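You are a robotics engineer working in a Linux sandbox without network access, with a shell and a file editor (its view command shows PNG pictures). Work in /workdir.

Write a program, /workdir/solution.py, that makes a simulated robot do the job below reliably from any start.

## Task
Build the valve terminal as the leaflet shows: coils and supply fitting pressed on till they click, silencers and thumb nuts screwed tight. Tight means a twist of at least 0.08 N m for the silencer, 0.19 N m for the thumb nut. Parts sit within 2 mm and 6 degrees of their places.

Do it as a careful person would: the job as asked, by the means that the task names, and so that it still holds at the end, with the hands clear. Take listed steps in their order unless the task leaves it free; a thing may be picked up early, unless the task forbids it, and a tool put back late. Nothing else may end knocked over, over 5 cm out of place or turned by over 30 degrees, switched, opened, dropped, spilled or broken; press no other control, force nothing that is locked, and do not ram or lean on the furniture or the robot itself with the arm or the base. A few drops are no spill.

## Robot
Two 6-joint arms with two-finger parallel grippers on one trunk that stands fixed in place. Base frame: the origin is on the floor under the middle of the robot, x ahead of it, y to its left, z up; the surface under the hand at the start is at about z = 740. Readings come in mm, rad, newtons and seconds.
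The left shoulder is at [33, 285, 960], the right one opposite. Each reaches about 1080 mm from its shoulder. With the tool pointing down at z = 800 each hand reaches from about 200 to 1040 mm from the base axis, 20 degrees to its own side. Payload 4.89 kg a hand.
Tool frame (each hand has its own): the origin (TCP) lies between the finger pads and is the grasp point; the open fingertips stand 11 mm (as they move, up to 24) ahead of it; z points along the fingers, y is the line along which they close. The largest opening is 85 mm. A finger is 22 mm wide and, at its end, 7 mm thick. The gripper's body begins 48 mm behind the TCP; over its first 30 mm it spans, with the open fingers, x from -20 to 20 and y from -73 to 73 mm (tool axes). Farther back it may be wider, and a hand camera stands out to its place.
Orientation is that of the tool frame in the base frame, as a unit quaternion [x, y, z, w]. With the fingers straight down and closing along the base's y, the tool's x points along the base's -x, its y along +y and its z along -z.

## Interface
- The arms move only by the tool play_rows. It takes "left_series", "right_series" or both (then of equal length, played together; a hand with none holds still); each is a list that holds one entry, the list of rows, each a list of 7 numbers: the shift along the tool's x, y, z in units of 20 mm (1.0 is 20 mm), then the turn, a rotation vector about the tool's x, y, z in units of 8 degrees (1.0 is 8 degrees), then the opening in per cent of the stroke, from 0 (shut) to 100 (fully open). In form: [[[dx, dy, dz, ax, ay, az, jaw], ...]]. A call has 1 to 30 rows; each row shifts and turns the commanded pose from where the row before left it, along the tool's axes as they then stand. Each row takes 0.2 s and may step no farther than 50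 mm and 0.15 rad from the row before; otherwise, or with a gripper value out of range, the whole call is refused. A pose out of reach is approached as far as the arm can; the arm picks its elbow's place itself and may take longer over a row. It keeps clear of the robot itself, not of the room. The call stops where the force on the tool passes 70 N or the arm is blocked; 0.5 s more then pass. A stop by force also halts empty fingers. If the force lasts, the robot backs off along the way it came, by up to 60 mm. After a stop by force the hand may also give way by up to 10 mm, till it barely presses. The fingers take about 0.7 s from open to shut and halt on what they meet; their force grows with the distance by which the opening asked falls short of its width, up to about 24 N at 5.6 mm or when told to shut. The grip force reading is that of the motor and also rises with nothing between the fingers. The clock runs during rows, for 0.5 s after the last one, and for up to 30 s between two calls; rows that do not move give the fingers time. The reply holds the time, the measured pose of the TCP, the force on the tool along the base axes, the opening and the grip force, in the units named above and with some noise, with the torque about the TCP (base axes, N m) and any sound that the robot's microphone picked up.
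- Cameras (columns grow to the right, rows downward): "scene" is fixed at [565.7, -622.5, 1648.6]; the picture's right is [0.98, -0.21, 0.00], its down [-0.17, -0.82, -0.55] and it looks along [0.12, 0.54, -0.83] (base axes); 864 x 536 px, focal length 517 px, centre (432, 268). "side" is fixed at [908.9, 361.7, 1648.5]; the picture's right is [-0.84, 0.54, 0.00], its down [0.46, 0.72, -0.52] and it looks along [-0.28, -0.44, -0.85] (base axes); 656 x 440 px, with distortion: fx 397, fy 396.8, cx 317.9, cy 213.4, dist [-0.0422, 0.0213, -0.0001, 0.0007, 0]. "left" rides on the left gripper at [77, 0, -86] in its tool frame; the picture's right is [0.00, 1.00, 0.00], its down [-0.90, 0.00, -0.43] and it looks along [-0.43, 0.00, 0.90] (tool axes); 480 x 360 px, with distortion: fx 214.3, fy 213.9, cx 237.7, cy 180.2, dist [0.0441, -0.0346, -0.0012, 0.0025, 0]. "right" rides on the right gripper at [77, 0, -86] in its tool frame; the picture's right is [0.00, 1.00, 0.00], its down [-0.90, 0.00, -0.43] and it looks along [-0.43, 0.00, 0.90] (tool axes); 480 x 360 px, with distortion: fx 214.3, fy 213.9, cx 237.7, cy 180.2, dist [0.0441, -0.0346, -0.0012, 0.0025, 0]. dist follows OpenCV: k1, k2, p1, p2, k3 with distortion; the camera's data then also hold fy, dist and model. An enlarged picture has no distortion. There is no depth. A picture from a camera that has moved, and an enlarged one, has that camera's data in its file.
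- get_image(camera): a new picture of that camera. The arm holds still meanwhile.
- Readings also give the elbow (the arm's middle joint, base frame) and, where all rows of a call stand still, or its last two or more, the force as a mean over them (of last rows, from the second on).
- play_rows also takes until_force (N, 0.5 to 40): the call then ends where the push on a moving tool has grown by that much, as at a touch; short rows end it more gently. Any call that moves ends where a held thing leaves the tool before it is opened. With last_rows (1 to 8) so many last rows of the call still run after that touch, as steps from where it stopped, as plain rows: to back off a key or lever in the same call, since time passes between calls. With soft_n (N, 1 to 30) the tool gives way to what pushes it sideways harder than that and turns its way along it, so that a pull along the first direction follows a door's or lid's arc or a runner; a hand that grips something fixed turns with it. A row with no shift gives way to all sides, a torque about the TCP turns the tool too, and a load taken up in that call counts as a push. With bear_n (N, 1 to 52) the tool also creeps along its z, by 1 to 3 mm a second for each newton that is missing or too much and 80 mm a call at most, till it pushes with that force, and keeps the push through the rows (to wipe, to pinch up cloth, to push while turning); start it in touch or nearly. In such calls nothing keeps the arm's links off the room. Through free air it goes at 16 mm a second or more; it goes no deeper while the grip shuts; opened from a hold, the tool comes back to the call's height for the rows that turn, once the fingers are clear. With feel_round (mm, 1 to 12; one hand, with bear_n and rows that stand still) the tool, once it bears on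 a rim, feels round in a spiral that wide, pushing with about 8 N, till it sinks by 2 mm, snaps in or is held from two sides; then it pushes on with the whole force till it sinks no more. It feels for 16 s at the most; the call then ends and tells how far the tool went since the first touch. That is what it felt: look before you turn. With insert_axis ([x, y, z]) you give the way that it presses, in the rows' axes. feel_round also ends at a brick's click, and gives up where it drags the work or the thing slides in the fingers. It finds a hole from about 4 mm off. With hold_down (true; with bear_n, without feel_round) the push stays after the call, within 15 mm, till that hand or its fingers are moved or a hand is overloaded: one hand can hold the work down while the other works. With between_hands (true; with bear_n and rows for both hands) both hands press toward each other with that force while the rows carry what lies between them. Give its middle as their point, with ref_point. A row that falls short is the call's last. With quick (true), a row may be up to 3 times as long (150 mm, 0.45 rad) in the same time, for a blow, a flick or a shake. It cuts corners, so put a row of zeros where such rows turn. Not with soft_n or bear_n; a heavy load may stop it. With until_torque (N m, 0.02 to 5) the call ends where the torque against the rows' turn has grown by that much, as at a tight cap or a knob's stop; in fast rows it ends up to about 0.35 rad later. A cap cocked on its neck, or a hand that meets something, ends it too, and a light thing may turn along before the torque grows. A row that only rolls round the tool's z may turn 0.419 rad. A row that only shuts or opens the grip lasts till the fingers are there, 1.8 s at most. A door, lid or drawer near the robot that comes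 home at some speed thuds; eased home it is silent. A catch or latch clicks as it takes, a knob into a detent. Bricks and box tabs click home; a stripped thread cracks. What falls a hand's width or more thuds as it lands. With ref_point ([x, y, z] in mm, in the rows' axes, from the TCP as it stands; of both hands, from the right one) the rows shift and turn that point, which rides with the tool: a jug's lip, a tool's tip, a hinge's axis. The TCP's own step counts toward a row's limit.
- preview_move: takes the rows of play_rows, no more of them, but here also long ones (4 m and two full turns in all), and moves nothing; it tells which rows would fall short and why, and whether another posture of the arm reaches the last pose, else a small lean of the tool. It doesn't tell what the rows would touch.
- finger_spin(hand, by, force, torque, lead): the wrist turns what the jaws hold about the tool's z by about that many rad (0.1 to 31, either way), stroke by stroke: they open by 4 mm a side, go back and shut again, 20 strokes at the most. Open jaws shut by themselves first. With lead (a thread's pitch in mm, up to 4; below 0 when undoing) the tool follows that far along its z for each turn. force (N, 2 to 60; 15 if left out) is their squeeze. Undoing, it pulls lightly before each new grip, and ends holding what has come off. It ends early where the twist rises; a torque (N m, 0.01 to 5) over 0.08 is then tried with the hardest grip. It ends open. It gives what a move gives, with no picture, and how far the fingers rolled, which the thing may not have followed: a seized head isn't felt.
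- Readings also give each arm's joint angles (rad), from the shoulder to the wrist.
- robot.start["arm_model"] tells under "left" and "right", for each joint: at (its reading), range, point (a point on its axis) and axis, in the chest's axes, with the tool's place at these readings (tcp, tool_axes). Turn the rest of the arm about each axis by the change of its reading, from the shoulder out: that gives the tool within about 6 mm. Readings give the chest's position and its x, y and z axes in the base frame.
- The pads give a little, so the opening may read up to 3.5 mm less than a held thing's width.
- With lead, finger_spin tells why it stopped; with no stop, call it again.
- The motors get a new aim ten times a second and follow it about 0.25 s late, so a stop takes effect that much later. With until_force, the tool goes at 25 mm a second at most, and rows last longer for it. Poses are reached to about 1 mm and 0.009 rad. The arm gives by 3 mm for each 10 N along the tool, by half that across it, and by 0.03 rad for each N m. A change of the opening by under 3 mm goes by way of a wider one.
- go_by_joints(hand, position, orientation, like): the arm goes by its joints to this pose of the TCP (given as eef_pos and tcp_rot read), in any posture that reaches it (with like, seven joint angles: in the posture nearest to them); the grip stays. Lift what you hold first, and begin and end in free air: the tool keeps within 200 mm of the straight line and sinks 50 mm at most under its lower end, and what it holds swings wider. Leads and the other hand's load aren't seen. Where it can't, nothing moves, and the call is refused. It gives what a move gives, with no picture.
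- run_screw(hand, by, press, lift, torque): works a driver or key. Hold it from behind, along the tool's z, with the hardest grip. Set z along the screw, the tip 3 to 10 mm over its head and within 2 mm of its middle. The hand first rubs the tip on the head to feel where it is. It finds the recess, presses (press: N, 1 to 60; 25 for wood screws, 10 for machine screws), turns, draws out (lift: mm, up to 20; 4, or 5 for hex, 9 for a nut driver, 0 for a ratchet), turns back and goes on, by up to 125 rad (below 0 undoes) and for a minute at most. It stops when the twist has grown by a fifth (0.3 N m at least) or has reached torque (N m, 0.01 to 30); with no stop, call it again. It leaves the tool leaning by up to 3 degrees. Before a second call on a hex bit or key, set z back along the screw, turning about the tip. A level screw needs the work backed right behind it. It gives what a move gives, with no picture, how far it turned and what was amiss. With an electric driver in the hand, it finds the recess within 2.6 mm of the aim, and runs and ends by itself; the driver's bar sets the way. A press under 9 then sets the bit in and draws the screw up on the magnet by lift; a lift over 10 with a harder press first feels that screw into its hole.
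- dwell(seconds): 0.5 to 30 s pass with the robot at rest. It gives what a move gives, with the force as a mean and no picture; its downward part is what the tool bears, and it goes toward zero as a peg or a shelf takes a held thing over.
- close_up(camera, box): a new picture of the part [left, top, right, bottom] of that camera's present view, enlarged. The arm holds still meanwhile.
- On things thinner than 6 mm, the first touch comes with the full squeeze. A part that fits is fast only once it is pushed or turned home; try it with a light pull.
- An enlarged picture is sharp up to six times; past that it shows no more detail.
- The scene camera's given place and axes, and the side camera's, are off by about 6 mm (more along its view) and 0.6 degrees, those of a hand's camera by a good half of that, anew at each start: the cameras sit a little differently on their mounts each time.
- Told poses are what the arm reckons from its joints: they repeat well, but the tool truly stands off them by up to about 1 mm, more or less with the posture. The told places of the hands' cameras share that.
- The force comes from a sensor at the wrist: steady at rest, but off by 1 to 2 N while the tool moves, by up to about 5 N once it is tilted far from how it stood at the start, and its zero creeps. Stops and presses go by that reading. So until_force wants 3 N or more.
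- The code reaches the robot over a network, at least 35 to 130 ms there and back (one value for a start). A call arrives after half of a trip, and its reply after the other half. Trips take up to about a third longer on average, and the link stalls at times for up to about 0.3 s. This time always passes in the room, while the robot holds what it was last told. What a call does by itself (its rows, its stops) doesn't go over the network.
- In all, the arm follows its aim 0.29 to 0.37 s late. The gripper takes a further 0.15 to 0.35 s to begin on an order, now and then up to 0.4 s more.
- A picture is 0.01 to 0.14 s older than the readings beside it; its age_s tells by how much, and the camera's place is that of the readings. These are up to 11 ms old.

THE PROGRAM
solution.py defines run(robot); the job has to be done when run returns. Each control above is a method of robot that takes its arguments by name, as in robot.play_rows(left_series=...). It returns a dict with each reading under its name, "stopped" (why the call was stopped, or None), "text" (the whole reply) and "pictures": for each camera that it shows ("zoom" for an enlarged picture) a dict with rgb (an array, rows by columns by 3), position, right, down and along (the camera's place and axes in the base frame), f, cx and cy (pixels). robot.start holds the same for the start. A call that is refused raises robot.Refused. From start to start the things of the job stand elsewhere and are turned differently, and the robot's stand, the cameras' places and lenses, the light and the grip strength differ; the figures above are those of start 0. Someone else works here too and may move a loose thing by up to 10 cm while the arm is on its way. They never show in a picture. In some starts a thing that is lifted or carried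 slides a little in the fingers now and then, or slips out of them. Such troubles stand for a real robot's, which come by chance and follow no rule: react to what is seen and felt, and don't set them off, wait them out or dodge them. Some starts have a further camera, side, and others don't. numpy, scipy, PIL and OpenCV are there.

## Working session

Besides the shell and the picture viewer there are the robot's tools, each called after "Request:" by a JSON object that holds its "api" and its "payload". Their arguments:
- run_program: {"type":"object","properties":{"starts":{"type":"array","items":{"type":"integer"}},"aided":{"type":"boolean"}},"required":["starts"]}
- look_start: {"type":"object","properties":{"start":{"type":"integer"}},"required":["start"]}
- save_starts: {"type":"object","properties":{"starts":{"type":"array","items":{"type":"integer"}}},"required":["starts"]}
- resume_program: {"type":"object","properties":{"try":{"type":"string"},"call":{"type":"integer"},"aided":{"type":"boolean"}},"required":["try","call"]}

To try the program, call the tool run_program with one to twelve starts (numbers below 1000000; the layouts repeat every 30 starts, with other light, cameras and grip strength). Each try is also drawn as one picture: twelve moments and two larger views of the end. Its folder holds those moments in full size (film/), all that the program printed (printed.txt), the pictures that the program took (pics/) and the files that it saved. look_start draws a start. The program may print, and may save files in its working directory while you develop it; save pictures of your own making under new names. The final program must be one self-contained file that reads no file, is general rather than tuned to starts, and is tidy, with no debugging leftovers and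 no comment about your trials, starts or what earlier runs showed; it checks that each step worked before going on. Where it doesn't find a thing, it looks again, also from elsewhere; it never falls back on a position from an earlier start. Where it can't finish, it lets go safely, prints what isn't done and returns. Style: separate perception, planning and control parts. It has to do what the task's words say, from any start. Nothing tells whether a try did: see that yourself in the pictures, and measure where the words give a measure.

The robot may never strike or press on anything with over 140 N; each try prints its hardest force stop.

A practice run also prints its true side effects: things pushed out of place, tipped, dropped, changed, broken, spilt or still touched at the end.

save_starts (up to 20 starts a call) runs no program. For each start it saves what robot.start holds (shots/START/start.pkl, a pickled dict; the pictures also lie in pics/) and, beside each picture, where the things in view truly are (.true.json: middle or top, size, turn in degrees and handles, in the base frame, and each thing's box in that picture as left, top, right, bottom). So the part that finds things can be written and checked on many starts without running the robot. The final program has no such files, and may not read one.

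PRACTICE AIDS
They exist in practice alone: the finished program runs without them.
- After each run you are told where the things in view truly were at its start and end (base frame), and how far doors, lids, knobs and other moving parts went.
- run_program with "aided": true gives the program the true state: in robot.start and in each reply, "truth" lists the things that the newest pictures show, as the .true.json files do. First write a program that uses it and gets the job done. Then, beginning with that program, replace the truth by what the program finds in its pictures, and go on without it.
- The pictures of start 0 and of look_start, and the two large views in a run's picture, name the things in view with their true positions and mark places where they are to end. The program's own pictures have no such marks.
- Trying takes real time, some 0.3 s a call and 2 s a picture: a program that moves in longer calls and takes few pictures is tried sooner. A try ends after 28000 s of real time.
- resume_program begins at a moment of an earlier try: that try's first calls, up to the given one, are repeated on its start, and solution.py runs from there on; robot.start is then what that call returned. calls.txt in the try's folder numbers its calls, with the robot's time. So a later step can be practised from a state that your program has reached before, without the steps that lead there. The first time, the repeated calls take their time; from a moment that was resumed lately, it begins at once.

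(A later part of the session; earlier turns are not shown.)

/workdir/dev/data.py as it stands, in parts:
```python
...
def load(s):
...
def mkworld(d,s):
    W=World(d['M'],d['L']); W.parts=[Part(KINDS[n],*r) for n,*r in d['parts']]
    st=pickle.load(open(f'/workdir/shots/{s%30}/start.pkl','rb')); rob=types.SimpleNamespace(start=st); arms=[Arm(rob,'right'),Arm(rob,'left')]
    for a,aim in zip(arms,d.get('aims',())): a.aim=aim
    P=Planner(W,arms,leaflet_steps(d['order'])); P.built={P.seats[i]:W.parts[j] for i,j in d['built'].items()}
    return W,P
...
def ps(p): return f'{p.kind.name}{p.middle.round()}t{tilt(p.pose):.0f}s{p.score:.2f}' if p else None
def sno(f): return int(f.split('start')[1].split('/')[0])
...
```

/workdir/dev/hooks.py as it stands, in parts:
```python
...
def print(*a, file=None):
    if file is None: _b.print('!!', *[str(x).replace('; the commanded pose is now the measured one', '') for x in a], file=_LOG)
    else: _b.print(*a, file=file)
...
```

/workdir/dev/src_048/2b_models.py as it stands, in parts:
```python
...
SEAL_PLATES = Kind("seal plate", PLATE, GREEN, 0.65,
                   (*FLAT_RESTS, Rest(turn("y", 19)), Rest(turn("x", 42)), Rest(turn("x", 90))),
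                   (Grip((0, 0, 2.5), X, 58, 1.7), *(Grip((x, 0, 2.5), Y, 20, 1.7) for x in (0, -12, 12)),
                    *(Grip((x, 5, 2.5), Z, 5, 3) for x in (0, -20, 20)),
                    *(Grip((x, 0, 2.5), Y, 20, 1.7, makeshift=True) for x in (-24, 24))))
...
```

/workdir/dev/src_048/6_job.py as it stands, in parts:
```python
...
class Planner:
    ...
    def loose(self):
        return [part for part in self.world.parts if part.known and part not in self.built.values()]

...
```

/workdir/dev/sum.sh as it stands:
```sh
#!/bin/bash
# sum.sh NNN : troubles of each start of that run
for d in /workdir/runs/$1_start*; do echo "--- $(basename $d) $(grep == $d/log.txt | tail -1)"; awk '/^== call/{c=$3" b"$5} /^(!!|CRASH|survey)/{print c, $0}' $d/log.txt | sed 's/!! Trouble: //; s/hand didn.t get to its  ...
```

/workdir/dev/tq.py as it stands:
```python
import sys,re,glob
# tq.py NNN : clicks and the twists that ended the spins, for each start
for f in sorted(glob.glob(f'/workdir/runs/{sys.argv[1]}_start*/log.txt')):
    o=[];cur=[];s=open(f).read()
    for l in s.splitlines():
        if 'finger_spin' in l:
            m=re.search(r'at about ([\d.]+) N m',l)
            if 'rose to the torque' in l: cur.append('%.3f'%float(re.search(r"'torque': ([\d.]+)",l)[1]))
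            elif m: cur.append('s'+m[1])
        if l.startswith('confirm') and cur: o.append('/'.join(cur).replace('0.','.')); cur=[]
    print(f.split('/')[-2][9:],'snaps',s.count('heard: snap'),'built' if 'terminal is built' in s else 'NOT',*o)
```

Request:
{"api": "run_program", "payload": {"starts": [248,265,272,256,271,278,243,244,245,246,247,249]}}

```text
start 248: the program ran to its end; ended at 1330 s after 444 calls; force stops 0; side effects: none; picture: runs/048_start248/film.png
truly, at the start (base frame, mm): seal plate middle [607.0, 477.0, 742.0], turned -75.0 degrees; blue valve middle [718.0, 308.0, 760.0], turned 117.0 degrees; seal plate middle [601.0, 387.0, 742.0], turned -92.0 degrees; red valve middle [489.0, 513.0, 760.0], turned -41.0 degrees; seal plate middle [544.0, 350.0, 753.0], turned -93.0 degrees; gold valve middle [717.0, 445.0, 760.0], turned 19.0 degrees; seal plate middle [558.0, 231.0, 742.0], turned -121.0 degrees; blue valve middle [790.0, 424.0, 760.0], turned 17.0 degrees; clamp bar middle [562.0, 76.0, 751.0], turned -97.0 degrees; solenoid coil middle [801.0, 106.0, 754.0], turned 159.0 degrees; solenoid coil middle [769.0, 25.0, 754.0], turned -177.0 degrees; solenoid coil middle [778.0, -30.0, 754.0], turned 136.0 degrees; solenoid coil middle [596.0, -168.0, 754.0], turned 16.0 degrees; silencer middle [884.0, -132.0, 761.0], turned 146.0 degrees; thumb nut middle [471.0, -92.0, 747.0], turned 35.0 degrees; silencer middle [756.0, -101.0, 761.0], turned -9.0 degrees
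truly, at the end (base frame, mm): seal plate middle [672.0, 114.0, 766.0], turned -90.0 degrees; blue valve middle [687.0, 38.0, 789.0], turned -90.0 degrees; seal plate middle [672.0, 38.0, 766.0], turned -90.0 degrees; red valve middle [686.0, 114.0, 789.0], turned -91.0 degrees; seal plate middle [672.0, 76.0, 766.0], turned -90.0 degrees; gold valve middle [686.0, 76.0, 789.0], turned -89.0 degrees; seal plate middle [672.0, 152.0, 766.0], turned -90.0 degrees; blue valve middle [686.0, 152.0, 789.0], turned -89.0 degrees; clamp bar middle [670.0, 96.0, 802.0], turned -90.0 degrees; solenoid coil middle [718.0, 153.0, 797.0], turned -90.0 degrees; solenoid coil middle [719.0, 38.0, 797.0], turned -90.0 degrees; solenoid coil middle [718.0, 77.0, 797.0], turned -89.0 degrees; solenoid coil middle [718.0, 114.0, 797.0], turned -90.0 degrees; silencer middle [700.0, -42.0, 785.0], turned 134.0 degrees; thumb nut middle [670.0, -5.0, 812.0], turned -10.0 degrees; silencer middle [700.0, 232.0, 785.0], turned -7.0 degrees

start 265: the program ran to its end; ended at 1571 s after 566 calls; force stops 0; side effects: none; picture: runs/048_start265/film.png
truly, at the start (base frame, mm): seal plate middle [570.0, 345.0, 742.0], turned -90.0 degrees; blue valve middle [430.0, 372.0, 760.0], turned 11.0 degrees; seal plate middle [568.0, 294.0, 742.0], turned -100.0 degrees; red valve middle [649.0, 209.0, 760.0], turned -106.0 degrees; seal plate middle [521.0, 245.0, 752.0], turned -91.0 degrees; gold valve middle [661.0, 298.0, 760.0], turned 43.0 degrees; seal plate middle [532.0, 126.0, 742.0], turned -105.0 degrees; blue valve middle [741.0, 167.0, 760.0], turned -176.0 degrees; clamp bar middle [459.0, -20.0, 750.0], turned -108.0 degrees; solenoid coil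 middle [743.0, 13.0, 754.0], turned 58.0 degrees; solenoid coil middle [556.0, -13.0, 754.0], turned -107.0 degrees; solenoid coil middle [696.0, 113.0, 754.0], turned 93.0 degrees; solenoid coil middle [632.0, -346.0, 754.0], turned 131.0 degrees; silencer middle [667.0, -217.0, 761.0], turned -38.0 degrees; thumb nut middle [827.0, -306.0, 747.0], turned -132.0 degrees; silencer middle [531.0, -211.0, 761.0], turned 63.0 degrees
truly, at the end (base frame, mm): seal plate middle [622.0, 14.0, 766.0], turned -90.0 degrees; blue valve middle [636.0, -62.0, 789.0], turned -90.0 degrees; seal plate middle [622.0, -24.0, 766.0], turned -90.0 degrees; red valve middle [636.0, 14.0, 789.0], turned -90.0 degrees; seal plate middle [622.0, -62.0, 766.0], turned -90.0 degrees; gold valve middle [637.0, -24.0, 789.0], turned -90.0 degrees; seal plate middle [622.0, 52.0, 766.0], turned -90.0 degrees; blue valve middle [636.0, 52.0, 789.0], turned -90.0 degrees; clamp bar middle [620.0, -5.0, 802.0], turned -90.0 degrees; solenoid coil middle [668.0, 14.0, 797.0], turned -90.0 degrees; solenoid coil middle [668.0, 52.0, 797.0], turned -90.0 degrees; solenoid coil middle [668.0, -63.0, 797.0], turned -90.0 degrees; solenoid coil middle [669.0, -24.0, 797.0], turned -90.0 degrees; silencer middle [650.0, -142.0, 785.0], turned -52.0 degrees; thumb nut middle [620.0, -105.0, 812.0], turned 179.0 degrees; silencer middle [650.0, 132.0, 785.0], turned 19.0 degrees

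start 272: the program ran to its end; ended at 1476 s after 488 calls; force stops 0; side effects: none; picture: runs/048_start272/film.png
truly, at the start (base frame, mm): seal plate middle [679.0, 427.0, 742.0], turned -55.0 degrees; blue valve middle [664.0, 261.0, 760.0], turned -14.0 degrees; seal plate middle [737.0, 320.0, 742.0], turned -61.0 degrees; red valve middle [563.0, 503.0, 760.0], turned -86.0 degrees; seal plate middle [579.0, 333.0, 753.0], turned -89.0 degrees; gold valve middle [774.0, 385.0, 760.0], turned -104.0 degrees; seal plate middle [559.0, 261.0, 742.0], turned -97.0 degrees; blue valve middle [765.0, 507.0, 760.0], turned -55.0 degrees; clamp bar middle [583.0, 95.0, 754.0], turned -90.0 degrees; solenoid coil middle [829.0, 121.0, 754.0], turned 14.0 degrees; solenoid coil middle [881.0, -232.0, 754.0], turned -27.0 degrees; solenoid coil middle [767.0, -160.0, 754.0], turned -15.0 degrees; solenoid coil middle [818.0, -57.0, 754.0], turned -31.0 degrees; silencer middle [649.0, 121.0, 761.0], turned 10.0 degrees; thumb nut middle [675.0, -125.0, 747.0], turned 66.0 degrees; silencer middle [544.0, -3.0, 761.0], turned -119.0 degrees
truly, at the end (base frame, mm): seal plate middle [722.0, 38.0, 766.0], turned -90.0 degrees; blue valve middle [736.0, 38.0, 789.0], turned -90.0 degrees; seal plate middle [722.0, 114.0, 766.0], turned -90.0 degrees; red valve middle [736.0, 114.0, 789.0], turned -90.0 degrees; seal plate middle [722.0, 76.0, 766.0], turned -90.0 degrees; gold valve middle [736.0, 76.0, 789.0], turned -90.0 degrees; seal plate middle [722.0, 152.0, 766.0], turned -90.0 degrees; blue valve middle [736.0, 152.0, 789.0], turned -90.0 degrees; clamp bar middle [719.0, 95.0, 802.0], turned -90.0 degrees; solenoid coil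 middle [768.0, 152.0, 797.0], turned -90.0 degrees; solenoid coil middle [768.0, 76.0, 797.0], turned -91.0 degrees; solenoid coil middle [768.0, 38.0, 797.0], turned -90.0 degrees; solenoid coil middle [768.0, 114.0, 797.0], turned -90.0 degrees; silencer middle [750.0, 232.0, 785.0], turned 15.0 degrees; thumb nut middle [720.0, -5.0, 812.0], turned 47.0 degrees; silencer middle [750.0, -42.0, 785.0], turned -145.0 degrees

start 256: the program ran to its end; ended at 1486 s after 503 calls; force stops 0; side effects: none; picture: runs/048_start256/film.png
truly, at the start (base frame, mm): seal plate middle [648.0, 395.0, 753.0], turned -90.0 degrees; blue valve middle [641.0, 466.0, 760.0], turned 27.0 degrees; seal plate middle [644.0, 344.0, 753.0], turned -96.0 degrees; red valve middle [775.0, 411.0, 760.0], turned -128.0 degrees; seal plate middle [649.0, 287.0, 753.0], turned -91.0 degrees; gold valve middle [848.0, 228.0, 760.0], turned -103.0 degrees; seal plate middle [737.0, 252.0, 742.0], turned -118.0 degrees; blue valve middle [690.0, 150.0, 760.0], turned 16.0 degrees; clamp bar middle [591.0, 63.0, 743.0], turned -84.0 degrees; solenoid coil middle [882.0, -147.0, 754.0], turned -170.0 degrees; solenoid coil middle [885.0, -223.0, 754.0], turned -13.0 degrees; solenoid coil middle [593.0, -297.0, 754.0], turned 153.0 degrees; solenoid coil middle [608.0, -121.0, 754.0], turned 112.0 degrees; silencer middle [698.0, -104.0, 761.0], turned -123.0 degrees; thumb nut middle [826.0, -184.0, 747.0], turned -148.0 degrees; silencer middle [889.0, 22.0, 761.0], turned -31.0 degrees
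truly, at the end (base frame, mm): seal plate middle [772.0, 26.0, 766.0], turned -90.0 degrees; blue valve middle [786.0, 102.0, 789.0], turned -90.0 degrees; seal plate middle [772.0, 64.0, 766.0], turned -90.0 degrees; red valve middle [786.0, 64.0, 789.0], turned -90.0 degrees; seal plate middle [772.0, 102.0, 766.0], turned -90.0 degrees; gold valve middle [786.0, 26.0, 789.0], turned -91.0 degrees; seal plate middle [772.0, -12.0, 766.0], turned -90.0 degrees; blue valve middle [787.0, -13.0, 789.0], turned -90.0 degrees; clamp bar middle [770.0, 44.0, 802.0], turned -90.0 degrees; solenoid coil middle [818.0, 25.0, 797.0], turned -90.0 degrees; solenoid coil middle [819.0, -13.0, 797.0], turned -90.0 degrees; solenoid coil middle [818.0, 64.0, 797.0], turned -90.0 degrees; solenoid coil middle [819.0, 102.0, 797.0], turned -90.0 degrees; silencer middle [800.0, 182.0, 785.0], turned -138.0 degrees; thumb nut middle [770.0, 145.0, 812.0], turned 130.0 degrees; silencer middle [800.0, -92.0, 785.0], turned -42.0 degrees

start 271: the program ran to its end; ended at 1350 s after 465 calls; force stops 0; side effects: none; picture: runs/048_start271/film.png
truly, at the start (base frame, mm): seal plate middle [583.0, 334.0, 742.0], turned -78.0 degrees; blue valve middle [640.0, -67.0, 760.0], turned 157.0 degrees; seal plate middle [596.0, 256.0, 753.0], turned -100.0 degrees; red valve middle [859.0, 273.0, 760.0], turned -114.0 degrees; seal plate middle [715.0, 199.0, 742.0], turned -72.0 degrees; gold valve middle [834.0, 12.0, 760.0], turned -10.0 degrees; seal plate middle [550.0, 143.0, 744.0], turned -90.0 degrees; blue valve middle [865.0, 180.0, 760.0], turned -121.0 degrees; clamp bar middle [560.0, -64.0, 750.0], turned -104.0 degrees; solenoid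 coil middle [840.0, -285.0, 754.0], turned 17.0 degrees; solenoid coil middle [540.0, -384.0, 754.0], turned 102.0 degrees; solenoid coil middle [656.0, -356.0, 754.0], turned 100.0 degrees; solenoid coil middle [838.0, -354.0, 754.0], turned -122.0 degrees; silencer middle [747.0, -316.0, 761.0], turned 171.0 degrees; thumb nut middle [826.0, -209.0, 747.0], turned 33.0 degrees; silencer middle [708.0, -296.0, 761.0], turned 121.0 degrees
truly, at the end (base frame, mm): seal plate middle [722.0, 2.0, 766.0], turned -90.0 degrees; blue valve middle [736.0, -112.0, 789.0], turned -90.0 degrees; seal plate middle [722.0, -74.0, 766.0], turned -90.0 degrees; red valve middle [736.0, -36.0, 789.0], turned -90.0 degrees; seal plate middle [722.0, -36.0, 766.0], turned -90.0 degrees; gold valve middle [737.0, -74.0, 789.0], turned -89.0 degrees; seal plate middle [722.0, -112.0, 766.0], turned -90.0 degrees; blue valve middle [736.0, 2.0, 789.0], turned -89.0 degrees; clamp bar middle [720.0, -54.0, 802.0], turned -90.0 degrees; solenoid coil middle [768.0, -36.0, 797.0], turned -90.0 degrees; solenoid coil middle [768.0, -112.0, 797.0], turned -90.0 degrees; solenoid coil middle [769.0, -73.0, 797.0], turned -90.0 degrees; solenoid coil middle [768.0, 3.0, 797.0], turned -89.0 degrees; silencer middle [750.0, -192.0, 785.0], turned 159.0 degrees; thumb nut middle [720.0, 45.0, 812.0], turned -46.0 degrees; silencer middle [750.0, 82.0, 785.0], turned 77.0 degrees

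start 278: the program ran to its end; ended at 1375 s after 468 calls; force stops 0; side effects: none; picture: runs/048_start278/film.png
truly, at the start (base frame, mm): seal plate middle [607.0, 477.0, 742.0], turned -75.0 degrees; blue valve middle [718.0, 308.0, 760.0], turned 117.0 degrees; seal plate middle [601.0, 387.0, 742.0], turned -92.0 degrees; red valve middle [489.0, 513.0, 760.0], turned -41.0 degrees; seal plate middle [544.0, 350.0, 753.0], turned -93.0 degrees; gold valve middle [717.0, 445.0, 760.0], turned 19.0 degrees; seal plate middle [558.0, 231.0, 742.0], turned -121.0 degrees; blue valve middle [790.0, 424.0, 760.0], turned 17.0 degrees; clamp bar middle [562.0, 76.0, 751.0], turned -97.0 degrees; solenoid coil middle [801.0, 106.0, 754.0], turned 159.0 degrees; solenoid coil middle [769.0, 25.0, 754.0], turned -177.0 degrees; solenoid coil middle [778.0, -30.0, 754.0], turned 136.0 degrees; solenoid coil middle [596.0, -168.0, 754.0], turned 16.0 degrees; silencer middle [884.0, -132.0, 761.0], turned 146.0 degrees; thumb nut middle [471.0, -92.0, 747.0], turned 35.0 degrees; silencer middle [756.0, -101.0, 761.0], turned -9.0 degrees
truly, at the end (base frame, mm): seal plate middle [672.0, 38.0, 766.0], turned -90.0 degrees; blue valve middle [686.0, 38.0, 789.0], turned -89.0 degrees; seal plate middle [672.0, 114.0, 766.0], turned -90.0 degrees; red valve middle [687.0, 114.0, 789.0], turned -90.0 degrees; seal plate middle [672.0, 75.0, 766.0], turned -90.0 degrees; gold valve middle [686.0, 76.0, 789.0], turned -90.0 degrees; seal plate middle [672.0, 152.0, 766.0], turned -90.0 degrees; blue valve middle [686.0, 152.0, 789.0], turned -90.0 degrees; clamp bar middle [670.0, 94.0, 802.0], turned -90.0 degrees; solenoid coil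 middle [718.0, 151.0, 797.0], turned -90.0 degrees; solenoid coil middle [718.0, 39.0, 797.0], turned -89.0 degrees; solenoid coil middle [718.0, 75.0, 797.0], turned -90.0 degrees; solenoid coil middle [719.0, 114.0, 797.0], turned -90.0 degrees; silencer middle [700.0, -42.0, 785.0], turned 133.0 degrees; thumb nut middle [670.0, -5.0, 812.0], turned -14.0 degrees; silencer middle [700.0, 232.0, 785.0], turned -7.0 degrees

start 243: the program ran to its end; ended at 1500 s after 521 calls; force stops 0; side effects: none; picture: runs/048_start243/film.png
truly, at the start (base frame, mm): seal plate middle [731.0, 199.0, 742.0], turned -68.0 degrees; blue valve middle [782.0, 106.0, 760.0], turned 89.0 degrees; seal plate middle [598.0, 224.0, 742.0], turned -93.0 degrees; red valve middle [880.0, 301.0, 760.0], turned -124.0 degrees; seal plate middle [601.0, 158.0, 744.0], turned -96.0 degrees; gold valve middle [884.0, -26.0, 760.0], turned -45.0 degrees; seal plate middle [761.0, 148.0, 742.0], turned -89.0 degrees; blue valve middle [875.0, 202.0, 760.0], turned -137.0 degrees; clamp bar middle [636.0, -103.0, 754.0], turned -88.0 degrees; solenoid coil middle [899.0, -266.0, 754.0], turned 8.0 degrees; solenoid coil middle [891.0, -134.0, 754.0], turned -51.0 degrees; solenoid coil middle [844.0, -370.0, 754.0], turned 77.0 degrees; solenoid coil middle [837.0, -425.0, 754.0], turned 99.0 degrees; silencer middle [871.0, -194.0, 761.0], turned -116.0 degrees; thumb nut middle [739.0, -379.0, 747.0], turned 3.0 degrees; silencer middle [850.0, -283.0, 761.0], turned 148.0 degrees
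truly, at the end (base frame, mm): seal plate middle [772.0, -49.0, 766.0], turned -90.0 degrees; blue valve middle [787.0, -162.0, 789.0], turned -90.0 degrees; seal plate middle [772.0, -124.0, 766.0], turned -90.0 degrees; red valve middle [787.0, -86.0, 789.0], turned -90.0 degrees; seal plate middle [772.0, -162.0, 766.0], turned -90.0 degrees; gold valve middle [786.0, -124.0, 789.0], turned -89.0 degrees; seal plate middle [772.0, -86.0, 766.0], turned -91.0 degrees; blue valve middle [787.0, -48.0, 789.0], turned -89.0 degrees; clamp bar middle [770.0, -106.0, 802.0], turned -90.0 degrees; solenoid coil middle [819.0, -86.0, 797.0], turned -90.0 degrees; solenoid coil middle [819.0, -48.0, 797.0], turned -90.0 degrees; solenoid coil middle [819.0, -162.0, 797.0], turned -90.0 degrees; solenoid coil middle [818.0, -123.0, 797.0], turned -89.0 degrees; silencer middle [800.0, 32.0, 785.0], turned -160.0 degrees; thumb nut middle [770.0, -5.0, 812.0], turned -51.0 degrees; silencer middle [800.0, -242.0, 785.0], turned 120.0 degrees

start 244: the program ran to its end; ended at 1462 s after 511 calls; force stops 0; side effects: none; picture: runs/048_start244/film.png
truly, at the start (base frame, mm): seal plate middle [677.0, 357.0, 742.0], turned -113.0 degrees; blue valve middle [706.0, 258.0, 760.0], turned -170.0 degrees; seal plate middle [601.0, 299.0, 753.0], turned -90.0 degrees; red valve middle [811.0, 226.0, 760.0], turned 166.0 degrees; seal plate middle [575.0, 240.0, 752.0], turned -84.0 degrees; gold valve middle [516.0, 325.0, 760.0], turned 171.0 degrees; seal plate middle [643.0, 142.0, 742.0], turned -102.0 degrees; blue valve middle [893.0, 372.0, 760.0], turned 146.0 degrees; clamp bar middle [557.0, 3.0, 743.0], turned -90.0 degrees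; solenoid coil middle [691.0, -350.0, 754.0], turned 131.0 degrees; solenoid coil middle [784.0, -238.0, 754.0], turned -53.0 degrees; solenoid coil middle [670.0, -201.0, 754.0], turned -116.0 degrees; solenoid coil middle [865.0, -176.0, 754.0], turned -36.0 degrees; silencer middle [851.0, -294.0, 761.0], turned 73.0 degrees; thumb nut middle [519.0, -148.0, 747.0], turned 29.0 degrees; silencer middle [951.0, -215.0, 761.0], turned -115.0 degrees
truly, at the end (base frame, mm): seal plate middle [722.0, 52.0, 766.0], turned -90.0 degrees; blue valve middle [736.0, 52.0, 789.0], turned -89.0 degrees; seal plate middle [722.0, 14.0, 766.0], turned -90.0 degrees; red valve middle [737.0, 14.0, 789.0], turned -90.0 degrees; seal plate middle [722.0, -62.0, 766.0], turned -90.0 degrees; gold valve middle [737.0, -24.0, 789.0], turned -90.0 degrees; seal plate middle [722.0, -24.0, 766.0], turned -90.0 degrees; blue valve middle [736.0, -62.0, 789.0], turned -90.0 degrees; clamp bar middle [720.0, -5.0, 802.0], turned -90.0 degrees; solenoid coil middle [768.0, -62.0, 797.0], turned -90.0 degrees; solenoid coil middle [769.0, 14.0, 797.0], turned -90.0 degrees; solenoid coil middle [768.0, 52.0, 797.0], turned -90.0 degrees; solenoid coil middle [769.0, -24.0, 797.0], turned -90.0 degrees; silencer middle [750.0, 132.0, 785.0], turned 31.0 degrees; thumb nut middle [720.0, -105.0, 812.0], turned 8.0 degrees; silencer middle [750.0, -142.0, 785.0], turned -142.0 degrees

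start 245: the program ran to its end; ended at 1371 s after 468 calls; force stops 0; side effects: none; picture: runs/048_start245/film.png
truly, at the start (base frame, mm): seal plate middle [729.0, 339.0, 742.0], turned -90.0 degrees; blue valve middle [664.0, 423.0, 760.0], turned 31.0 degrees; seal plate middle [580.0, 330.0, 753.0], turned -89.0 degrees; red valve middle [809.0, 262.0, 760.0], turned 83.0 degrees; seal plate middle [676.0, 222.0, 742.0], turned -68.0 degrees; gold valve middle [816.0, 168.0, 760.0], turned -4.0 degrees; seal plate middle [596.0, 207.0, 753.0], turned -101.0 degrees; blue valve middle [649.0, 117.0, 760.0], turned -28.0 degrees; clamp bar middle [574.0, 11.0, 754.0], turned -90.0 degrees; solenoid coil middle [661.0, -262.0, 754.0], turned -109.0 degrees; solenoid coil middle [764.0, -294.0, 754.0], turned -79.0 degrees; solenoid coil middle [845.0, 57.0, 754.0], turned -92.0 degrees; solenoid coil middle [852.0, -132.0, 754.0], turned -24.0 degrees; silencer middle [655.0, -179.0, 761.0], turned 3.0 degrees; thumb nut middle [818.0, -51.0, 747.0], turned -103.0 degrees; silencer middle [860.0, -265.0, 761.0], turned 152.0 degrees
truly, at the end (base frame, mm): seal plate middle [722.0, -24.0, 766.0], turned -90.0 degrees; blue valve middle [737.0, -63.0, 789.0], turned -90.0 degrees; seal plate middle [722.0, -62.0, 766.0], turned -90.0 degrees; red valve middle [736.0, 14.0, 789.0], turned -90.0 degrees; seal plate middle [722.0, 14.0, 766.0], turned -90.0 degrees; gold valve middle [736.0, -24.0, 789.0], turned -89.0 degrees; seal plate middle [722.0, 52.0, 766.0], turned -90.0 degrees; blue valve middle [736.0, 52.0, 789.0], turned -90.0 degrees; clamp bar middle [720.0, -5.0, 802.0], turned -90.0 degrees; solenoid coil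 middle [768.0, 13.0, 797.0], turned -90.0 degrees; solenoid coil middle [768.0, 52.0, 797.0], turned -90.0 degrees; solenoid coil middle [769.0, -63.0, 797.0], turned -90.0 degrees; solenoid coil middle [768.0, -23.0, 797.0], turned -90.0 degrees; silencer middle [750.0, 132.0, 785.0], turned 20.0 degrees; thumb nut middle [720.0, -105.0, 812.0], turned -113.0 degrees; silencer middle [750.0, -142.0, 785.0], turned 170.0 degrees

start 246: the program ran to its end; ended at 1625 s after 597 calls; force stops 0; side effects: none; picture: runs/048_start246/film.png
truly, at the start (base frame, mm): seal plate middle [544.0, 297.0, 753.0], turned -89.0 degrees; blue valve middle [487.0, 33.0, 760.0], turned -9.0 degrees; seal plate middle [653.0, 157.0, 742.0], turned -87.0 degrees; red valve middle [573.0, 48.0, 760.0], turned 5.0 degrees; seal plate middle [617.0, 196.0, 742.0], turned -94.0 degrees; gold valve middle [779.0, -122.0, 760.0], turned -25.0 degrees; seal plate middle [556.0, 134.0, 753.0], turned -75.0 degrees; blue valve middle [665.0, 257.0, 760.0], turned 111.0 degrees; clamp bar middle [533.0, -55.0, 754.0], turned -90.0 degrees; solenoid coil middle [716.0, -249.0, 754.0], turned 104.0 degrees; solenoid coil middle [600.0, -197.0, 754.0], turned -170.0 degrees; solenoid coil middle [773.0, -17.0, 754.0], turned 25.0 degrees; solenoid coil middle [615.0, -404.0, 754.0], turned -63.0 degrees; silencer middle [508.0, -354.0, 761.0], turned -29.0 degrees; thumb nut middle [480.0, -133.0, 747.0], turned 2.0 degrees; silencer middle [693.0, -376.0, 761.0], turned -88.0 degrees
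truly, at the end (base frame, mm): seal plate middle [672.0, -112.0, 766.0], turned -90.0 degrees; blue valve middle [686.0, 2.0, 789.0], turned -89.0 degrees; seal plate middle [672.0, -36.0, 766.0], turned -90.0 degrees; red valve middle [686.0, -36.0, 789.0], turned -89.0 degrees; seal plate middle [672.0, 2.0, 766.0], turned -90.0 degrees; gold valve middle [686.0, -74.0, 789.0], turned -89.0 degrees; seal plate middle [672.0, -74.0, 766.0], turned -90.0 degrees; blue valve middle [687.0, -112.0, 789.0], turned -90.0 degrees; clamp bar middle [670.0, -54.0, 802.0], turned -90.0 degrees; solenoid coil middle [719.0, -112.0, 797.0], turned -90.0 degrees; solenoid coil middle [718.0, -73.0, 797.0], turned -90.0 degrees; solenoid coil middle [718.0, -35.0, 797.0], turned -89.0 degrees; solenoid coil middle [718.0, 3.0, 797.0], turned -89.0 degrees; silencer middle [700.0, -192.0, 785.0], turned -29.0 degrees; thumb nut middle [670.0, 45.0, 812.0], turned -37.0 degrees; silencer middle [700.0, 82.0, 785.0], turned -101.0 degrees

start 247: the program ran to its end; ended at 1803 s after 604 calls; force stops 0; side effects: none; picture: runs/048_start247/film.png
truly, at the start (base frame, mm): seal plate middle [476.0, 258.0, 752.0], turned -84.0 degrees; blue valve middle [747.0, 192.0, 760.0], turned 78.0 degrees; seal plate middle [616.0, 100.0, 742.0], turned -95.0 degrees; red valve middle [604.0, 211.0, 760.0], turned -125.0 degrees; seal plate middle [489.0, 52.0, 742.0], turned -92.0 degrees; gold valve middle [419.0, -83.0, 760.0], turned 169.0 degrees; seal plate middle [521.0, 98.0, 752.0], turned -88.0 degrees; blue valve middle [660.0, 306.0, 760.0], turned 67.0 degrees; clamp bar middle [542.0, -135.0, 743.0], turned -86.0 degrees; solenoid coil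 middle [760.0, -409.0, 754.0], turned 95.0 degrees; solenoid coil middle [608.0, -416.0, 754.0], turned 64.0 degrees; solenoid coil middle [661.0, -408.0, 754.0], turned 20.0 degrees; solenoid coil middle [636.0, -480.0, 754.0], turned -100.0 degrees; silencer middle [516.0, -272.0, 761.0], turned 180.0 degrees; thumb nut middle [691.0, -148.0, 747.0], turned -118.0 degrees; silencer middle [426.0, -295.0, 761.0], turned 86.0 degrees
truly, at the end (base frame, mm): seal plate middle [622.0, -124.0, 766.0], turned -89.0 degrees; blue valve middle [637.0, -48.0, 789.0], turned -89.0 degrees; seal plate middle [622.0, -86.0, 766.0], turned -90.0 degrees; red valve middle [636.0, -86.0, 789.0], turned -90.0 degrees; seal plate middle [622.0, -48.0, 766.0], turned -90.0 degrees; gold valve middle [637.0, -124.0, 789.0], turned -90.0 degrees; seal plate middle [622.0, -162.0, 766.0], turned -90.0 degrees; blue valve middle [637.0, -162.0, 789.0], turned -90.0 degrees; clamp bar middle [621.0, -105.0, 802.0], turned -90.0 degrees; solenoid coil middle [668.0, -86.0, 797.0], turned -90.0 degrees; solenoid coil middle [669.0, -124.0, 797.0], turned -91.0 degrees; solenoid coil middle [669.0, -48.0, 797.0], turned -90.0 degrees; solenoid coil middle [669.0, -162.0, 797.0], turned -90.0 degrees; silencer middle [650.0, 32.0, 785.0], turned 138.0 degrees; thumb nut middle [620.0, -5.0, 812.0], turned 161.0 degrees; silencer middle [650.0, -242.0, 785.0], turned 60.0 degrees

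start 249: the program ran to its end; ended at 1389 s after 475 calls; force stops 0; side effects: none; picture: runs/048_start249/film.png
truly, at the start (base frame, mm): seal plate middle [719.0, 330.0, 742.0], turned -107.0 degrees; blue valve middle [534.0, 48.0, 760.0], turned 166.0 degrees; seal plate middle [577.0, 289.0, 752.0], turned -90.0 degrees; red valve middle [809.0, 124.0, 760.0], turned 18.0 degrees; seal plate middle [593.0, 244.0, 753.0], turned -91.0 degrees; gold valve middle [727.0, 235.0, 760.0], turned 151.0 degrees; seal plate middle [577.0, 183.0, 752.0], turned -85.0 degrees; blue valve middle [797.0, 274.0, 760.0], turned 4.0 degrees; clamp bar middle [588.0, 11.0, 754.0], turned -90.0 degrees; solenoid coil middle [799.0, -214.0, 754.0], turned 177.0 degrees; solenoid coil middle [739.0, -242.0, 754.0], turned -175.0 degrees; solenoid coil middle [533.0, -251.0, 754.0], turned -156.0 degrees; solenoid coil middle [811.0, -299.0, 754.0], turned -79.0 degrees; silencer middle [687.0, -204.0, 761.0], turned 23.0 degrees; thumb nut middle [632.0, -8.0, 747.0], turned 165.0 degrees; silencer middle [825.0, -122.0, 761.0], turned -66.0 degrees
truly, at the end (base frame, mm): seal plate middle [722.0, 14.0, 766.0], turned -90.0 degrees; blue valve middle [736.0, 52.0, 789.0], turned -89.0 degrees; seal plate middle [722.0, -62.0, 766.0], turned -90.0 degrees; red valve middle [736.0, 13.0, 789.0], turned -90.0 degrees; seal plate middle [722.0, 52.0, 766.0], turned -90.0 degrees; gold valve middle [737.0, -24.0, 789.0], turned -89.0 degrees; seal plate middle [722.0, -24.0, 766.0], turned -90.0 degrees; blue valve middle [736.0, -63.0, 789.0], turned -90.0 degrees; clamp bar middle [720.0, -5.0, 802.0], turned -90.0 degrees; solenoid coil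 middle [768.0, -63.0, 797.0], turned -90.0 degrees; solenoid coil middle [769.0, -23.0, 797.0], turned -89.0 degrees; solenoid coil middle [768.0, 13.0, 797.0], turned -90.0 degrees; solenoid coil middle [768.0, 53.0, 797.0], turned -90.0 degrees; silencer middle [750.0, 132.0, 785.0], turned 41.0 degrees; thumb nut middle [720.0, 95.0, 812.0], turned 130.0 degrees; silencer middle [750.0, -142.0, 785.0], turned -48.0 degrees
```

```bash
cd /workdir; dev/sum.sh 048 30 | cut -c1-200 | head -150; cd dev; python tq.py 048
```

```text
--- 048_start243 == call 520 built 18 sim 1496s real 1868s cpu 93s
182 b5 the right : the held thing left the tool)
435 b16 the fingers missed the thumb nut
520 b18 !! The valve terminal is built.
--- 048_start244 == call 510 built 18 sim 1457s real 1817s cpu 120s
61 b0 the right : the held thing left the tool)
510 b18 !! The valve terminal is built.
--- 048_start245 == call 467 built 18 sim 1366s real 1689s cpu 83s
467 b18 !! The valve terminal is built.
--- 048_start246 == call 596 built 18 sim 1621s real 1982s cpu 137s
75 b1 the right : the held thing left the tool)
338 b11 the fingers missed the coil
394 b13 the right : the held thing left the tool)
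447 b15 the clamp bar has slid too far in the fingers
512 b16 the right : the held thing left the tool)
596 b18 !! The valve terminal is built.
--- 048_start247 == call 603 built 18 sim 1799s real 2225s cpu 314s
 survey 18 coil[653.  50. 768.]t89s0.62
232 b7 the coil isn't where it was
603 b18 !! The valve terminal is built.
--- 048_start248 == call 443 built 18 sim 1325s real 1668s cpu 82s
443 b18 !! The valve terminal is built.
--- 048_start249 == call 474 built 18 sim 1384s real 1753s cpu 78s
474 b18 !! The valve terminal is built.
--- 048_start256 == call 502 built 18 sim 1481s real 1817s cpu 90s
387 b15 the right : the held thing left the tool)
502 b18 !! The valve terminal is built.
--- 048_start265 == call 565 built 18 sim 1567s real 1922s cpu 121s
452 b17 the right : the force on the tool changed by as much as was asked; the commanded pose now lies on the row's line, as far along as the tool got
468 b17 the thumb nut isn't where it was
565 b18 !! The valve terminal is built.
--- 048_start271 == call 464 built 18 sim 1346s real 1688s cpu 80s
464 b18 !! The valve terminal is built.
--- 048_start272 == call 487 built 18 sim 1471s real 1849s cpu 120s
199 b6 no hand can get at the seal plate
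340 b13 the coil isn't where it was
487 b18 !! The valve terminal is built.
--- 048_start278 == call 467 built 18 sim 1369s real 1669s cpu 80s
467 b18 !! The valve terminal is built.
243 snaps 5 built .090/.135 .090/.135 .200/.245 .200/.245
244 snaps 5 built .090/.135 .090/.135 .200/.245 .200/.245
245 snaps 5 built .090/.135 .090/.135 .200/.245 .200/.245
246 snaps 5 built .090/.135 .090/.135 .200/.245 .200/.245
247 snaps 5 built .090/.135 .090/.135 .200/.245 .200/.245
248 snaps 5 built .090/.135 .090/.135 .200/.245 .200/.245
249 snaps 5 built .090/.135 .090/.135 .200/.245 .200/.245
256 snaps 5 built .090/.135 .090/.135 .200/.245 .200/.245
265 snaps 5 built .090/.135 .090/.135 .200/.245 .200/.245
271 snaps 5 built .090/.135 .090/.135 .200/.245 .200/.245
272 snaps 5 built .090/.135 .090/.135 .200/.245 .200/.245
278 snaps 5 built .090/.135 .090/.135 .200/.245 .200/.245
```

```bash
cd /workdir; awk '/built 17 /,/built 18 /' runs/048_start265/log.txt | cut -c1-170 | head -14;  awk '/built 17 /,/built 18 /' runs/048_start265/log.txt | grep -v "^   #" | cut -c1-150 | sed -n 5,22p; echo; grep -v "^   #" runs/048_start272/log.txt | grep -A4 "no hand"| cut -c1-150; echo; grep -v "^   #" runs/048_start247/log.txt | grep -B2 -A60 "isn't where" | grep -E -v "^(base|hold|in |confirm)" | cut -c1-130 | head -40; cd dev; cat > /tmp/t.py <<'E'
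import sys; sys.path.insert(0,'/workdir/dev')
from data import *
for r,c in(('048_start272',199),('044_start237',206)):
    W,P=mkworld(pickle.load(open(f'/workdir/runs/{r}/state{c}.pkl','rb')),sno(r))
    print([ps(p) for p in P.loose() if p.kind is SEAL_PLATES])
E
python /tmp/t.py
```

```text
== call 452 built 17 sim 1149s real 1573s cpu 89s
   #453 1155s r 12  [456.3  64.7 827.7] F [-1.2  0.3  1.7] Tz -0.06 w 45.2 
look d89 thumb nut[472.  64. 751.]t97s0.59 moved [0. 0. 0. 0. 0. 0.] True
pick thumb nut right relay to [521.   1. 740.] tilt 0 w 24.5 34.5 lean 40 cost 47 
   #455 1158s r 4  [454.8  64.5 820.9] F [-1.3 -0.2  1. ] Tz -0.02 w 34.4 
   #456 1160s r 7 {'until_force': 8} [454.9  64.8 796.8] F [-1.3  0.2  1.9] Tz -0.06 w 34.4 
   #457 1162s r 2  [455.9  63.9 798.2] F [-1.5 -0.5  1.2] Tz 0.0 w 34.4 
   #458 1162s r 2  [455.1  64.8 796.9] F [-1.5  0.   1.3] Tz -0.04 w 34.4 
   #459 1165s r 10 {'until_force': 5} [455.1  64.8 772.1] F [-1.4 -0.1  0.9] Tz -0.04 w 34.4 
   #460 1167s r 1  [455.1  64.9 772.2] F [-1.2  1.6  1.6] Tz -0.57 w 22.3 
   #461 1168s r 4 {'until_force': 25} [455.3  65.  772.3] F [-2.2 -0.6  0.7] Tz 0.61 w 22.3 stopped in row 3: FORCE
   #462 1169s r 1  [455.6  64.9 772.6] F [-1.9  0.1  0.5] Tz -0.06 w 25.9 
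   #463 1171s r 5  [455.   64.6 822.4] F [-1.2 -0.2  1.2] Tz -0.06 w 25.9 
!! Trouble: the right hand didn't get to its place (stopped in row 3 (right hand): the force on the tool changed by as much as was asked; the commanded pose now lies on t
review d90 [455.  65.] 2 0s
== call 468 built 17 sim 1182s real 1602s cpu 93s
look d91 thumb nut[472.  65. 751.]t96s0.59 moved [0. 0. 0. 0. 0. 0.] False
!! Trouble: the thumb nut isn't where it was
review d92 [472.  65.] 2 1s
stray thumb nut[595.  -6. 764.]t113s0.39 6s
review d93 [472.  65.] 3 1s
stray thumb nut[496. -65. 752.]t90s0.38 3s
review d94 [492.  -5.] 2 0s
review d95 [492. 175.] 2 1s
review d96 [642.  -5.] 2 0s
review d97 [642. 175.] 2 2s
review d98 [ 492. -185.] 2 1s
review d99 [492. 355.] 2 0s
review d100 [ 642. -185.] 2 1s
review d101 [792.  -5.] 2 3s
review d102 [642. 355.] 2 1s
review d103 [792. 175.] 2 1s

!! Trouble: no hand can get at the seal plate
== call 200 built 6 sim 555s real 814s cpu 70s
review d31 [679. 427.] 2 1s seal plate[679. 427. 741.]t0s0.90
look d32 seal plate[679. 427. 743.]t0s0.91 moved [-0.2  0.2  1.8 -0.6  0.1 -0. ] True
pick seal plate left final w 58 72.0 lean 0 cost 2 

== call 232 built 7 sim 619s real 947s cpu 125s
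look d39 coil[653.  50. 768.]t89s0.62 moved [0. 0. 0. 0. 0. 0.] False
!! Trouble: the coil isn't where it was
review d40 [653.  50.] 2 7s
stray coil[ 686. -142.  756.]t78s0.19 22s
review d41 [653.  50.] 3 12s
stray coil[600.   9. 771.]t111s0.34 31s
review d42 [641.  75.] 2 7s
review d43 [791.  76.] 2 3s
review d44 [ 642. -105.] 2 5s
review d45 [491.  74.] 2 7s
review d46 [640. 255.] 2 6s
review d47 [ 792. -104.] 2 5s
review d48 [ 492. -106.] 2 2s
review d49 [790. 256.] 2 7s
review d50 [490. 254.] 2 1s
review d51 [ 643. -285.] 2 8s
review d52 [ 793. -284.] 2 6s
review d53 [ 493. -286.] 2 3s
review d54 [ 644. -465.] 2 2s
review d55 [ 794. -464.] 2 1s coil[ 636. -481.  754.]t0s0.69
== call 307 built 7 sim 915s real 1362s cpu 264s
look d56 clamp bar[ 542. -136.  742.]t0s0.64 moved [ 0.5 -0.2 -1.  -0.2 -0.  -0.2] True
pick clamp bar right relay to [ 725. -219.  740.] tilt 0 w 16 30.0 lean 0 cost 2 
== call 328 built 7 sim 963s real 1425s cpu 276s
look d58 thumb nut[ 690. -148.  747.]t0s0.78 moved [ 0.8  0.2  0.   0.   0.  -0. ] True
pick thumb nut right relay to [ 521. -244.  740.] tilt 0 w 24.5 38.5 lean 0 cost 0 
== call 345 built 7 sim 1006s real 1471s cpu 282s
look d60 blue valve[747. 192. 759.]t1s0.89 moved [ 1.  -0.4  0.2 -0.1 -1.1  0.1] True
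pick blue valve left final w 20 34.0 lean 1 cost 13 
== call 364 built 8 sim 1045s real 1513s cpu 284s
look d65 red valve[605. 211. 759.]t0s0.82 moved [ 0.1 -0.1 -0.2 -0.5 -0.  -0.1] True
pick red valve left final w 20 34.0 lean 0 cost 5 
== call 384 built 9 sim 1079s real 1559s cpu 287s
look d70 gold valve[419. -84. 759.]t1s0.84 moved [ 1.8 -0.2  0.3 -1.1 -2.3 -0.7] True
pick gold valve left final w 20 34.0 lean 1 cost 6 
== call 404 built 10 sim 1114s real 1601s cpu 289s
look d75 blue valve[660. 306. 760.]t0s0.82 moved [-1.2  0.2 -0.4 -0.3  1.4  0.4] True
pick blue valve left final w 20 34.0 lean 0 cost 17 
== call 424 built 11 sim 1151s real 1640s cpu 292s
['seal plate[679. 427. 740.]t1s0.88']
['seal plate[677. 147. 740.]t1s0.90']
```

```bash
cd /workdir; sed -n 132,262p dev/src/3c_find.py; sed -n 392,432p dev/src/3c_find.py
```

```text
    """The pose of the leaflet behind the manifold, or None."""
    middle = bench @ shift(200, 0, 1)
    patch = Patch(view, apply(middle @ LEAFLET_LEAN, LEAFLET.middle), 600, 2.0)
    shifts = grid(np.arange(-10, 11, 5), np.arange(-30, 31, 5), [0])
    tries = [patch.best_shift(LEAFLET, middle @ shift(x, y) @ turn("z", yaw) @ LEAFLET_LEAN, shifts)
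             for x, y, yaw in grid(range(-50, 51, 25), range(-120, 121, 60), range(-15, 16, 3))]
    pose, score = fit_leaflet(view, [pose for _, pose in sorted(tries, key=lambda t: -t[0])[:3]])
    return pose if score > LIKELY else None


def read_valve_order(views, leaflet):
    """The valves' paints from station 1 on, from a view of each of the two panels; None if they aren't clear."""
    offsets, scores = grid(np.arange(-15, 16, 1.5), np.arange(-15, 16, 1.5), [0]), Counter()
    for view, places in zip(views, LEAFLET_VALVES):
        middles = (np.c_[places, np.zeros(4)][:, None] + offsets).reshape(-1, 1, 3)
        pixels = view.project(apply(leaflet, middles + grid(range(-3, 4), range(-2, 3), [0])))
        likes = likeness(cv2.remap(view.colours, np.float32(pixels), None, cv2.INTER_LINEAR))
        likes = likes.mean(2).reshape(len(likes), 4, len(offsets))
        for order in set(itertools.permutations((BLUE, BLUE, RED, GOLD))):
            scores[order] += likes[order, range(4)].sum(0).max()
    (order, best), (_, second) = scores.most_common(2)
    return order if best > second + 0.4 else None


def best_views(views, spot, count=3):
    """The nearest views of the spot, from the camera that saw it."""
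    showing = [view for view in views
               if view.camera is spot.view.camera and view.shows(spot.point[None], border=-10)[0]]
    return sorted(showing, key=lambda view: norm(spot.point - view.eye))[:count]


def in_sight(part, views, others):
    """The shares of the part that the views show, added up."""
    return sum(view.shows(apply(part.pose, part.kind.body.skin[::5]), others).mean() for view in views)


def settled(part, eye):
    """The pose, on the same line of sight, in which the part lies level, and on the bench unless far above it.
    None if the part is far from level."""
    body, middle = part.kind.body, part.middle
    pose = variants(part.kind, part.pose)[0]
    axis = np.abs(pose[2, :3]).argmax()
    up = pose[:3, axis] * np.sign(pose[2, axis])
    pose = swing(up, UP, middle) @ pose
    gap = apply(pose, body.skin)[:, 2].min() - BENCH_Z
    if angle_between(up, UP) > 25:
        return None
    return pose if gap > 8 else shift(*(middle - eye) * gap / (eye - middle)[2]) @ pose


def gap_between(a, b):
    """The distance from one placed thing to another, or infinity if they are far apart."""
    if norm(apply(a.pose, a.body.middle) - apply(b.pose, b.body.middle)) > a.body.radius + b.body.radius:
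        return np.inf
    return b.body.distance(apply(inverse(b.pose) @ a.pose, a.body.skin)).min()


def floats(thing, others):
    """From 0 for a thing that touches the bench or one of the others to 1 for one that plainly hangs in the air."""
    gap = apply(thing.pose, thing.body.skin)[:, 2].min() - BENCH_Z
    for other in others:
        gap = min(gap, gap_between(thing, other)) if gap > 3 else gap
    return ramp(gap, 3, 7)


def found_on(body, pose, views, others, choose):
    """From 0 to 1 for each of the points that choose picks from the outlines: whether it is found."""
    hits = []
    for view in views:
        outline = visible_outline(view, body, pose, others)
        chosen = choose(outline)
        if chosen.sum() > 2:
            hits.extend(on_edge(view, match_edges(view, Outline(*(a[chosen] for a in outline)), pose, 1), pose))
    return hits


def on_hub(outline):
    return np.abs(norm(outline.points[:, :2]) - 6) < 1


def on_end(side, outline):
    return (np.abs(outline.sideways[:, 1]) > 0.5) & (side * outline.points[:, 1] > 0)


def true_way_up(nut, views, others):
    """A thumb nut looks much alike either way up, but the rim of its hub shows only when it is upside down."""
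    turned = Part(THUMB_NUTS, nut.pose @ shift(0, 0, 9) @ turn("y", 180) @ shift(0, 0, -9))
    flat = settled(turned, views[0].eye)
    turned.pose, turned.score = fit(NUT, turned.pose if flat is None else flat, views, others=others)
    upright, inverted = sorted((nut, turned), key=lambda part: tilt(part.pose))
    hub = np.mean([0, *found_on(NUT, inverted.pose, views, others, on_hub)])
    return inverted if inverted.score + 2 * hub > upright.score + 0.2 else upright


def fit_part(kind, views, others, pose, slack, reaches):
    """Like fit, for a part. Any two long lines suit the bar's sides, so both of its ends have to show as well;
    and many a corner suits a nut that stands on its rim, so that counts for less."""
    pose, score = fit(kind.body, pose, views, slack, reaches, others)
    if kind is CLAMP_BAR:
        ends = (found_on(BAR, pose, views, others, partial(on_end, side)) for side in (-1, 1))
        score = (score + min(np.mean(hits) if hits else POSSIBLE for hits in ends)) / 2
    if kind is THUMB_NUTS:
        score *= 0.8 + 0.2 * ramp(abs(pose[2, 2]), 0.5, 0.95)
    return Part(kind, pose, score * (1 - 0.2 * floats(Placed(kind.body, pose), others)))


def refine(kind, pose, views, others, reaches=(4, 2, 1, 0.6)):
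    """The part as it fits best near that pose: flat on the bench, as level as it is, or else tipped."""
    fitted = partial(fit_part, kind, views, others)
    level = fitted(pose, FLAT, reaches)
    if level.score < 0.15:
        return level
    small, one_eyed = kind.body.radius < 28, all(norm(view.eye - views[0].eye) < 20 for view in views)
    tipped = fitted(level.pose, FREE, reaches)
    choices = [(0.0, level), (-1.0 if tipped.sunk else -0.08 if small and one_eyed else 0.02, tipped)]
    plainer = [(0.08 * small, settled(part, views[0].eye)) for part in ([tipped, level] if small else [tipped])]
    across = tipped.pose[:3, 0]
    if kind is CLAMP_BAR and abs(across[2]) < 0.35 and not tipped.sunk:
        plainer.append((0.1, swing(across, across * (1, 1, 0), tipped.middle) @ tipped.pose))
    choices += [(favour, fitted(plain, FLAT, reaches[-3:])) for favour, plain in plainer if plain is not None]
    _, part = max(choices, key=lambda choice: choice[0] + choice[1].score)
    if kind is THUMB_NUTS and abs(part.pose[2, 2]) > 0.9:
        part = true_way_up(part, views, others)
    part.score *= min(1.0, in_sight(part, views, others) / 0.6)
    return part


def refine_bar(bar, views, others):
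    """Like refine, from many starts: the bar may lie farther along, higher, lower, flat or on another slope."""
    along = unit(bar.pose[:3, 1] * (1, 1, 0))
    flat = resting(BAR, FLAT_RESTS[0], heading(along) - 90, bar.middle)


def clashes(part, things, eye):
    """Whether the sighting lies inside the bench or the things, or is one of them seen at a wrong distance."""
    body, sight = part.kind.body, unit(part.middle - eye)
    skin = apply(raised(part.pose, 2), 0.6 * body.skin + 0.4 * body.middle)
    offsets = [apply(thing.pose, body.middle) - part.middle for thing in things if thing.body is body]
    inside = np.any([thing.body.distance(apply(inverse(thing.pose), skin)) < 0 for thing in things], axis=0)
    return (skin[:, 2].min() < BENCH_Z - 1 or inside.mean() > 0.3 or
            any(norm(np.cross(offset, sight)) < 8 for offset in offsets))


def find_parts(views, wanted, known, bench):
    """Looks on the bench for the wanted kinds (one entry for each part) where the known things don't explain the
    views. Returns the best sightings, no more of a kind than are wanted."""
    kinds, counts, sightings, found = {kind.name: kind for kind in wanted}, Counter(k.name for k in wanted), [], []
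    for spot in worthwhile([spot for view in views for spot in bench_spots(view, known)], bench):
        eye, sure = spot.view.eye, [part for part in found if part.sure]
        margin = 0.08 if spot.size > 6 else 0.0
        open_names = counts - Counter(part.kind.name for part in found if part.score > part.kind.sure + margin)
        covering = [part for part, _ in sightings if part.hides(spot.point[None], eye)]
        if not open_names or len(covering) > 2 or any(part in sure for part in covering):
            continue
        seen = recognise(spot, views, [kinds[name] for name in open_names], known + [part.placed for part in sure])
        if seen and seen.score > LIKELY:
            sightings, found = sorted([*sightings, (seen, eye)], key=lambda s: s[0].kind.sure - s[0].score), []
            for part, eye in sightings:
                if (sum(other.kind is part.kind for other in found) < counts[part.kind.name] and
                        not clashes(part, known + [other.placed for other in found], eye)):
                    found.append(part)
    return found


def find_stray(views, kind, guesses, known, bench):
    """The likeliest sighting of a part: at one of the guessed poses, at rest on the bench, or lying on or against
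    the known things."""
    def sightings():
        yield from (refine(kind, pose, views, known, (6, 4, 2, 1, 0.6)) for pose in guesses)
        yield from find_parts(views, [kind], known, bench)
        plain = [thing for thing in known if thing.body is not LEAFLET]
        spots = [spot for view in views for spot in bench_spots(view, known) + miscoloured_spots(view, plain)]
```

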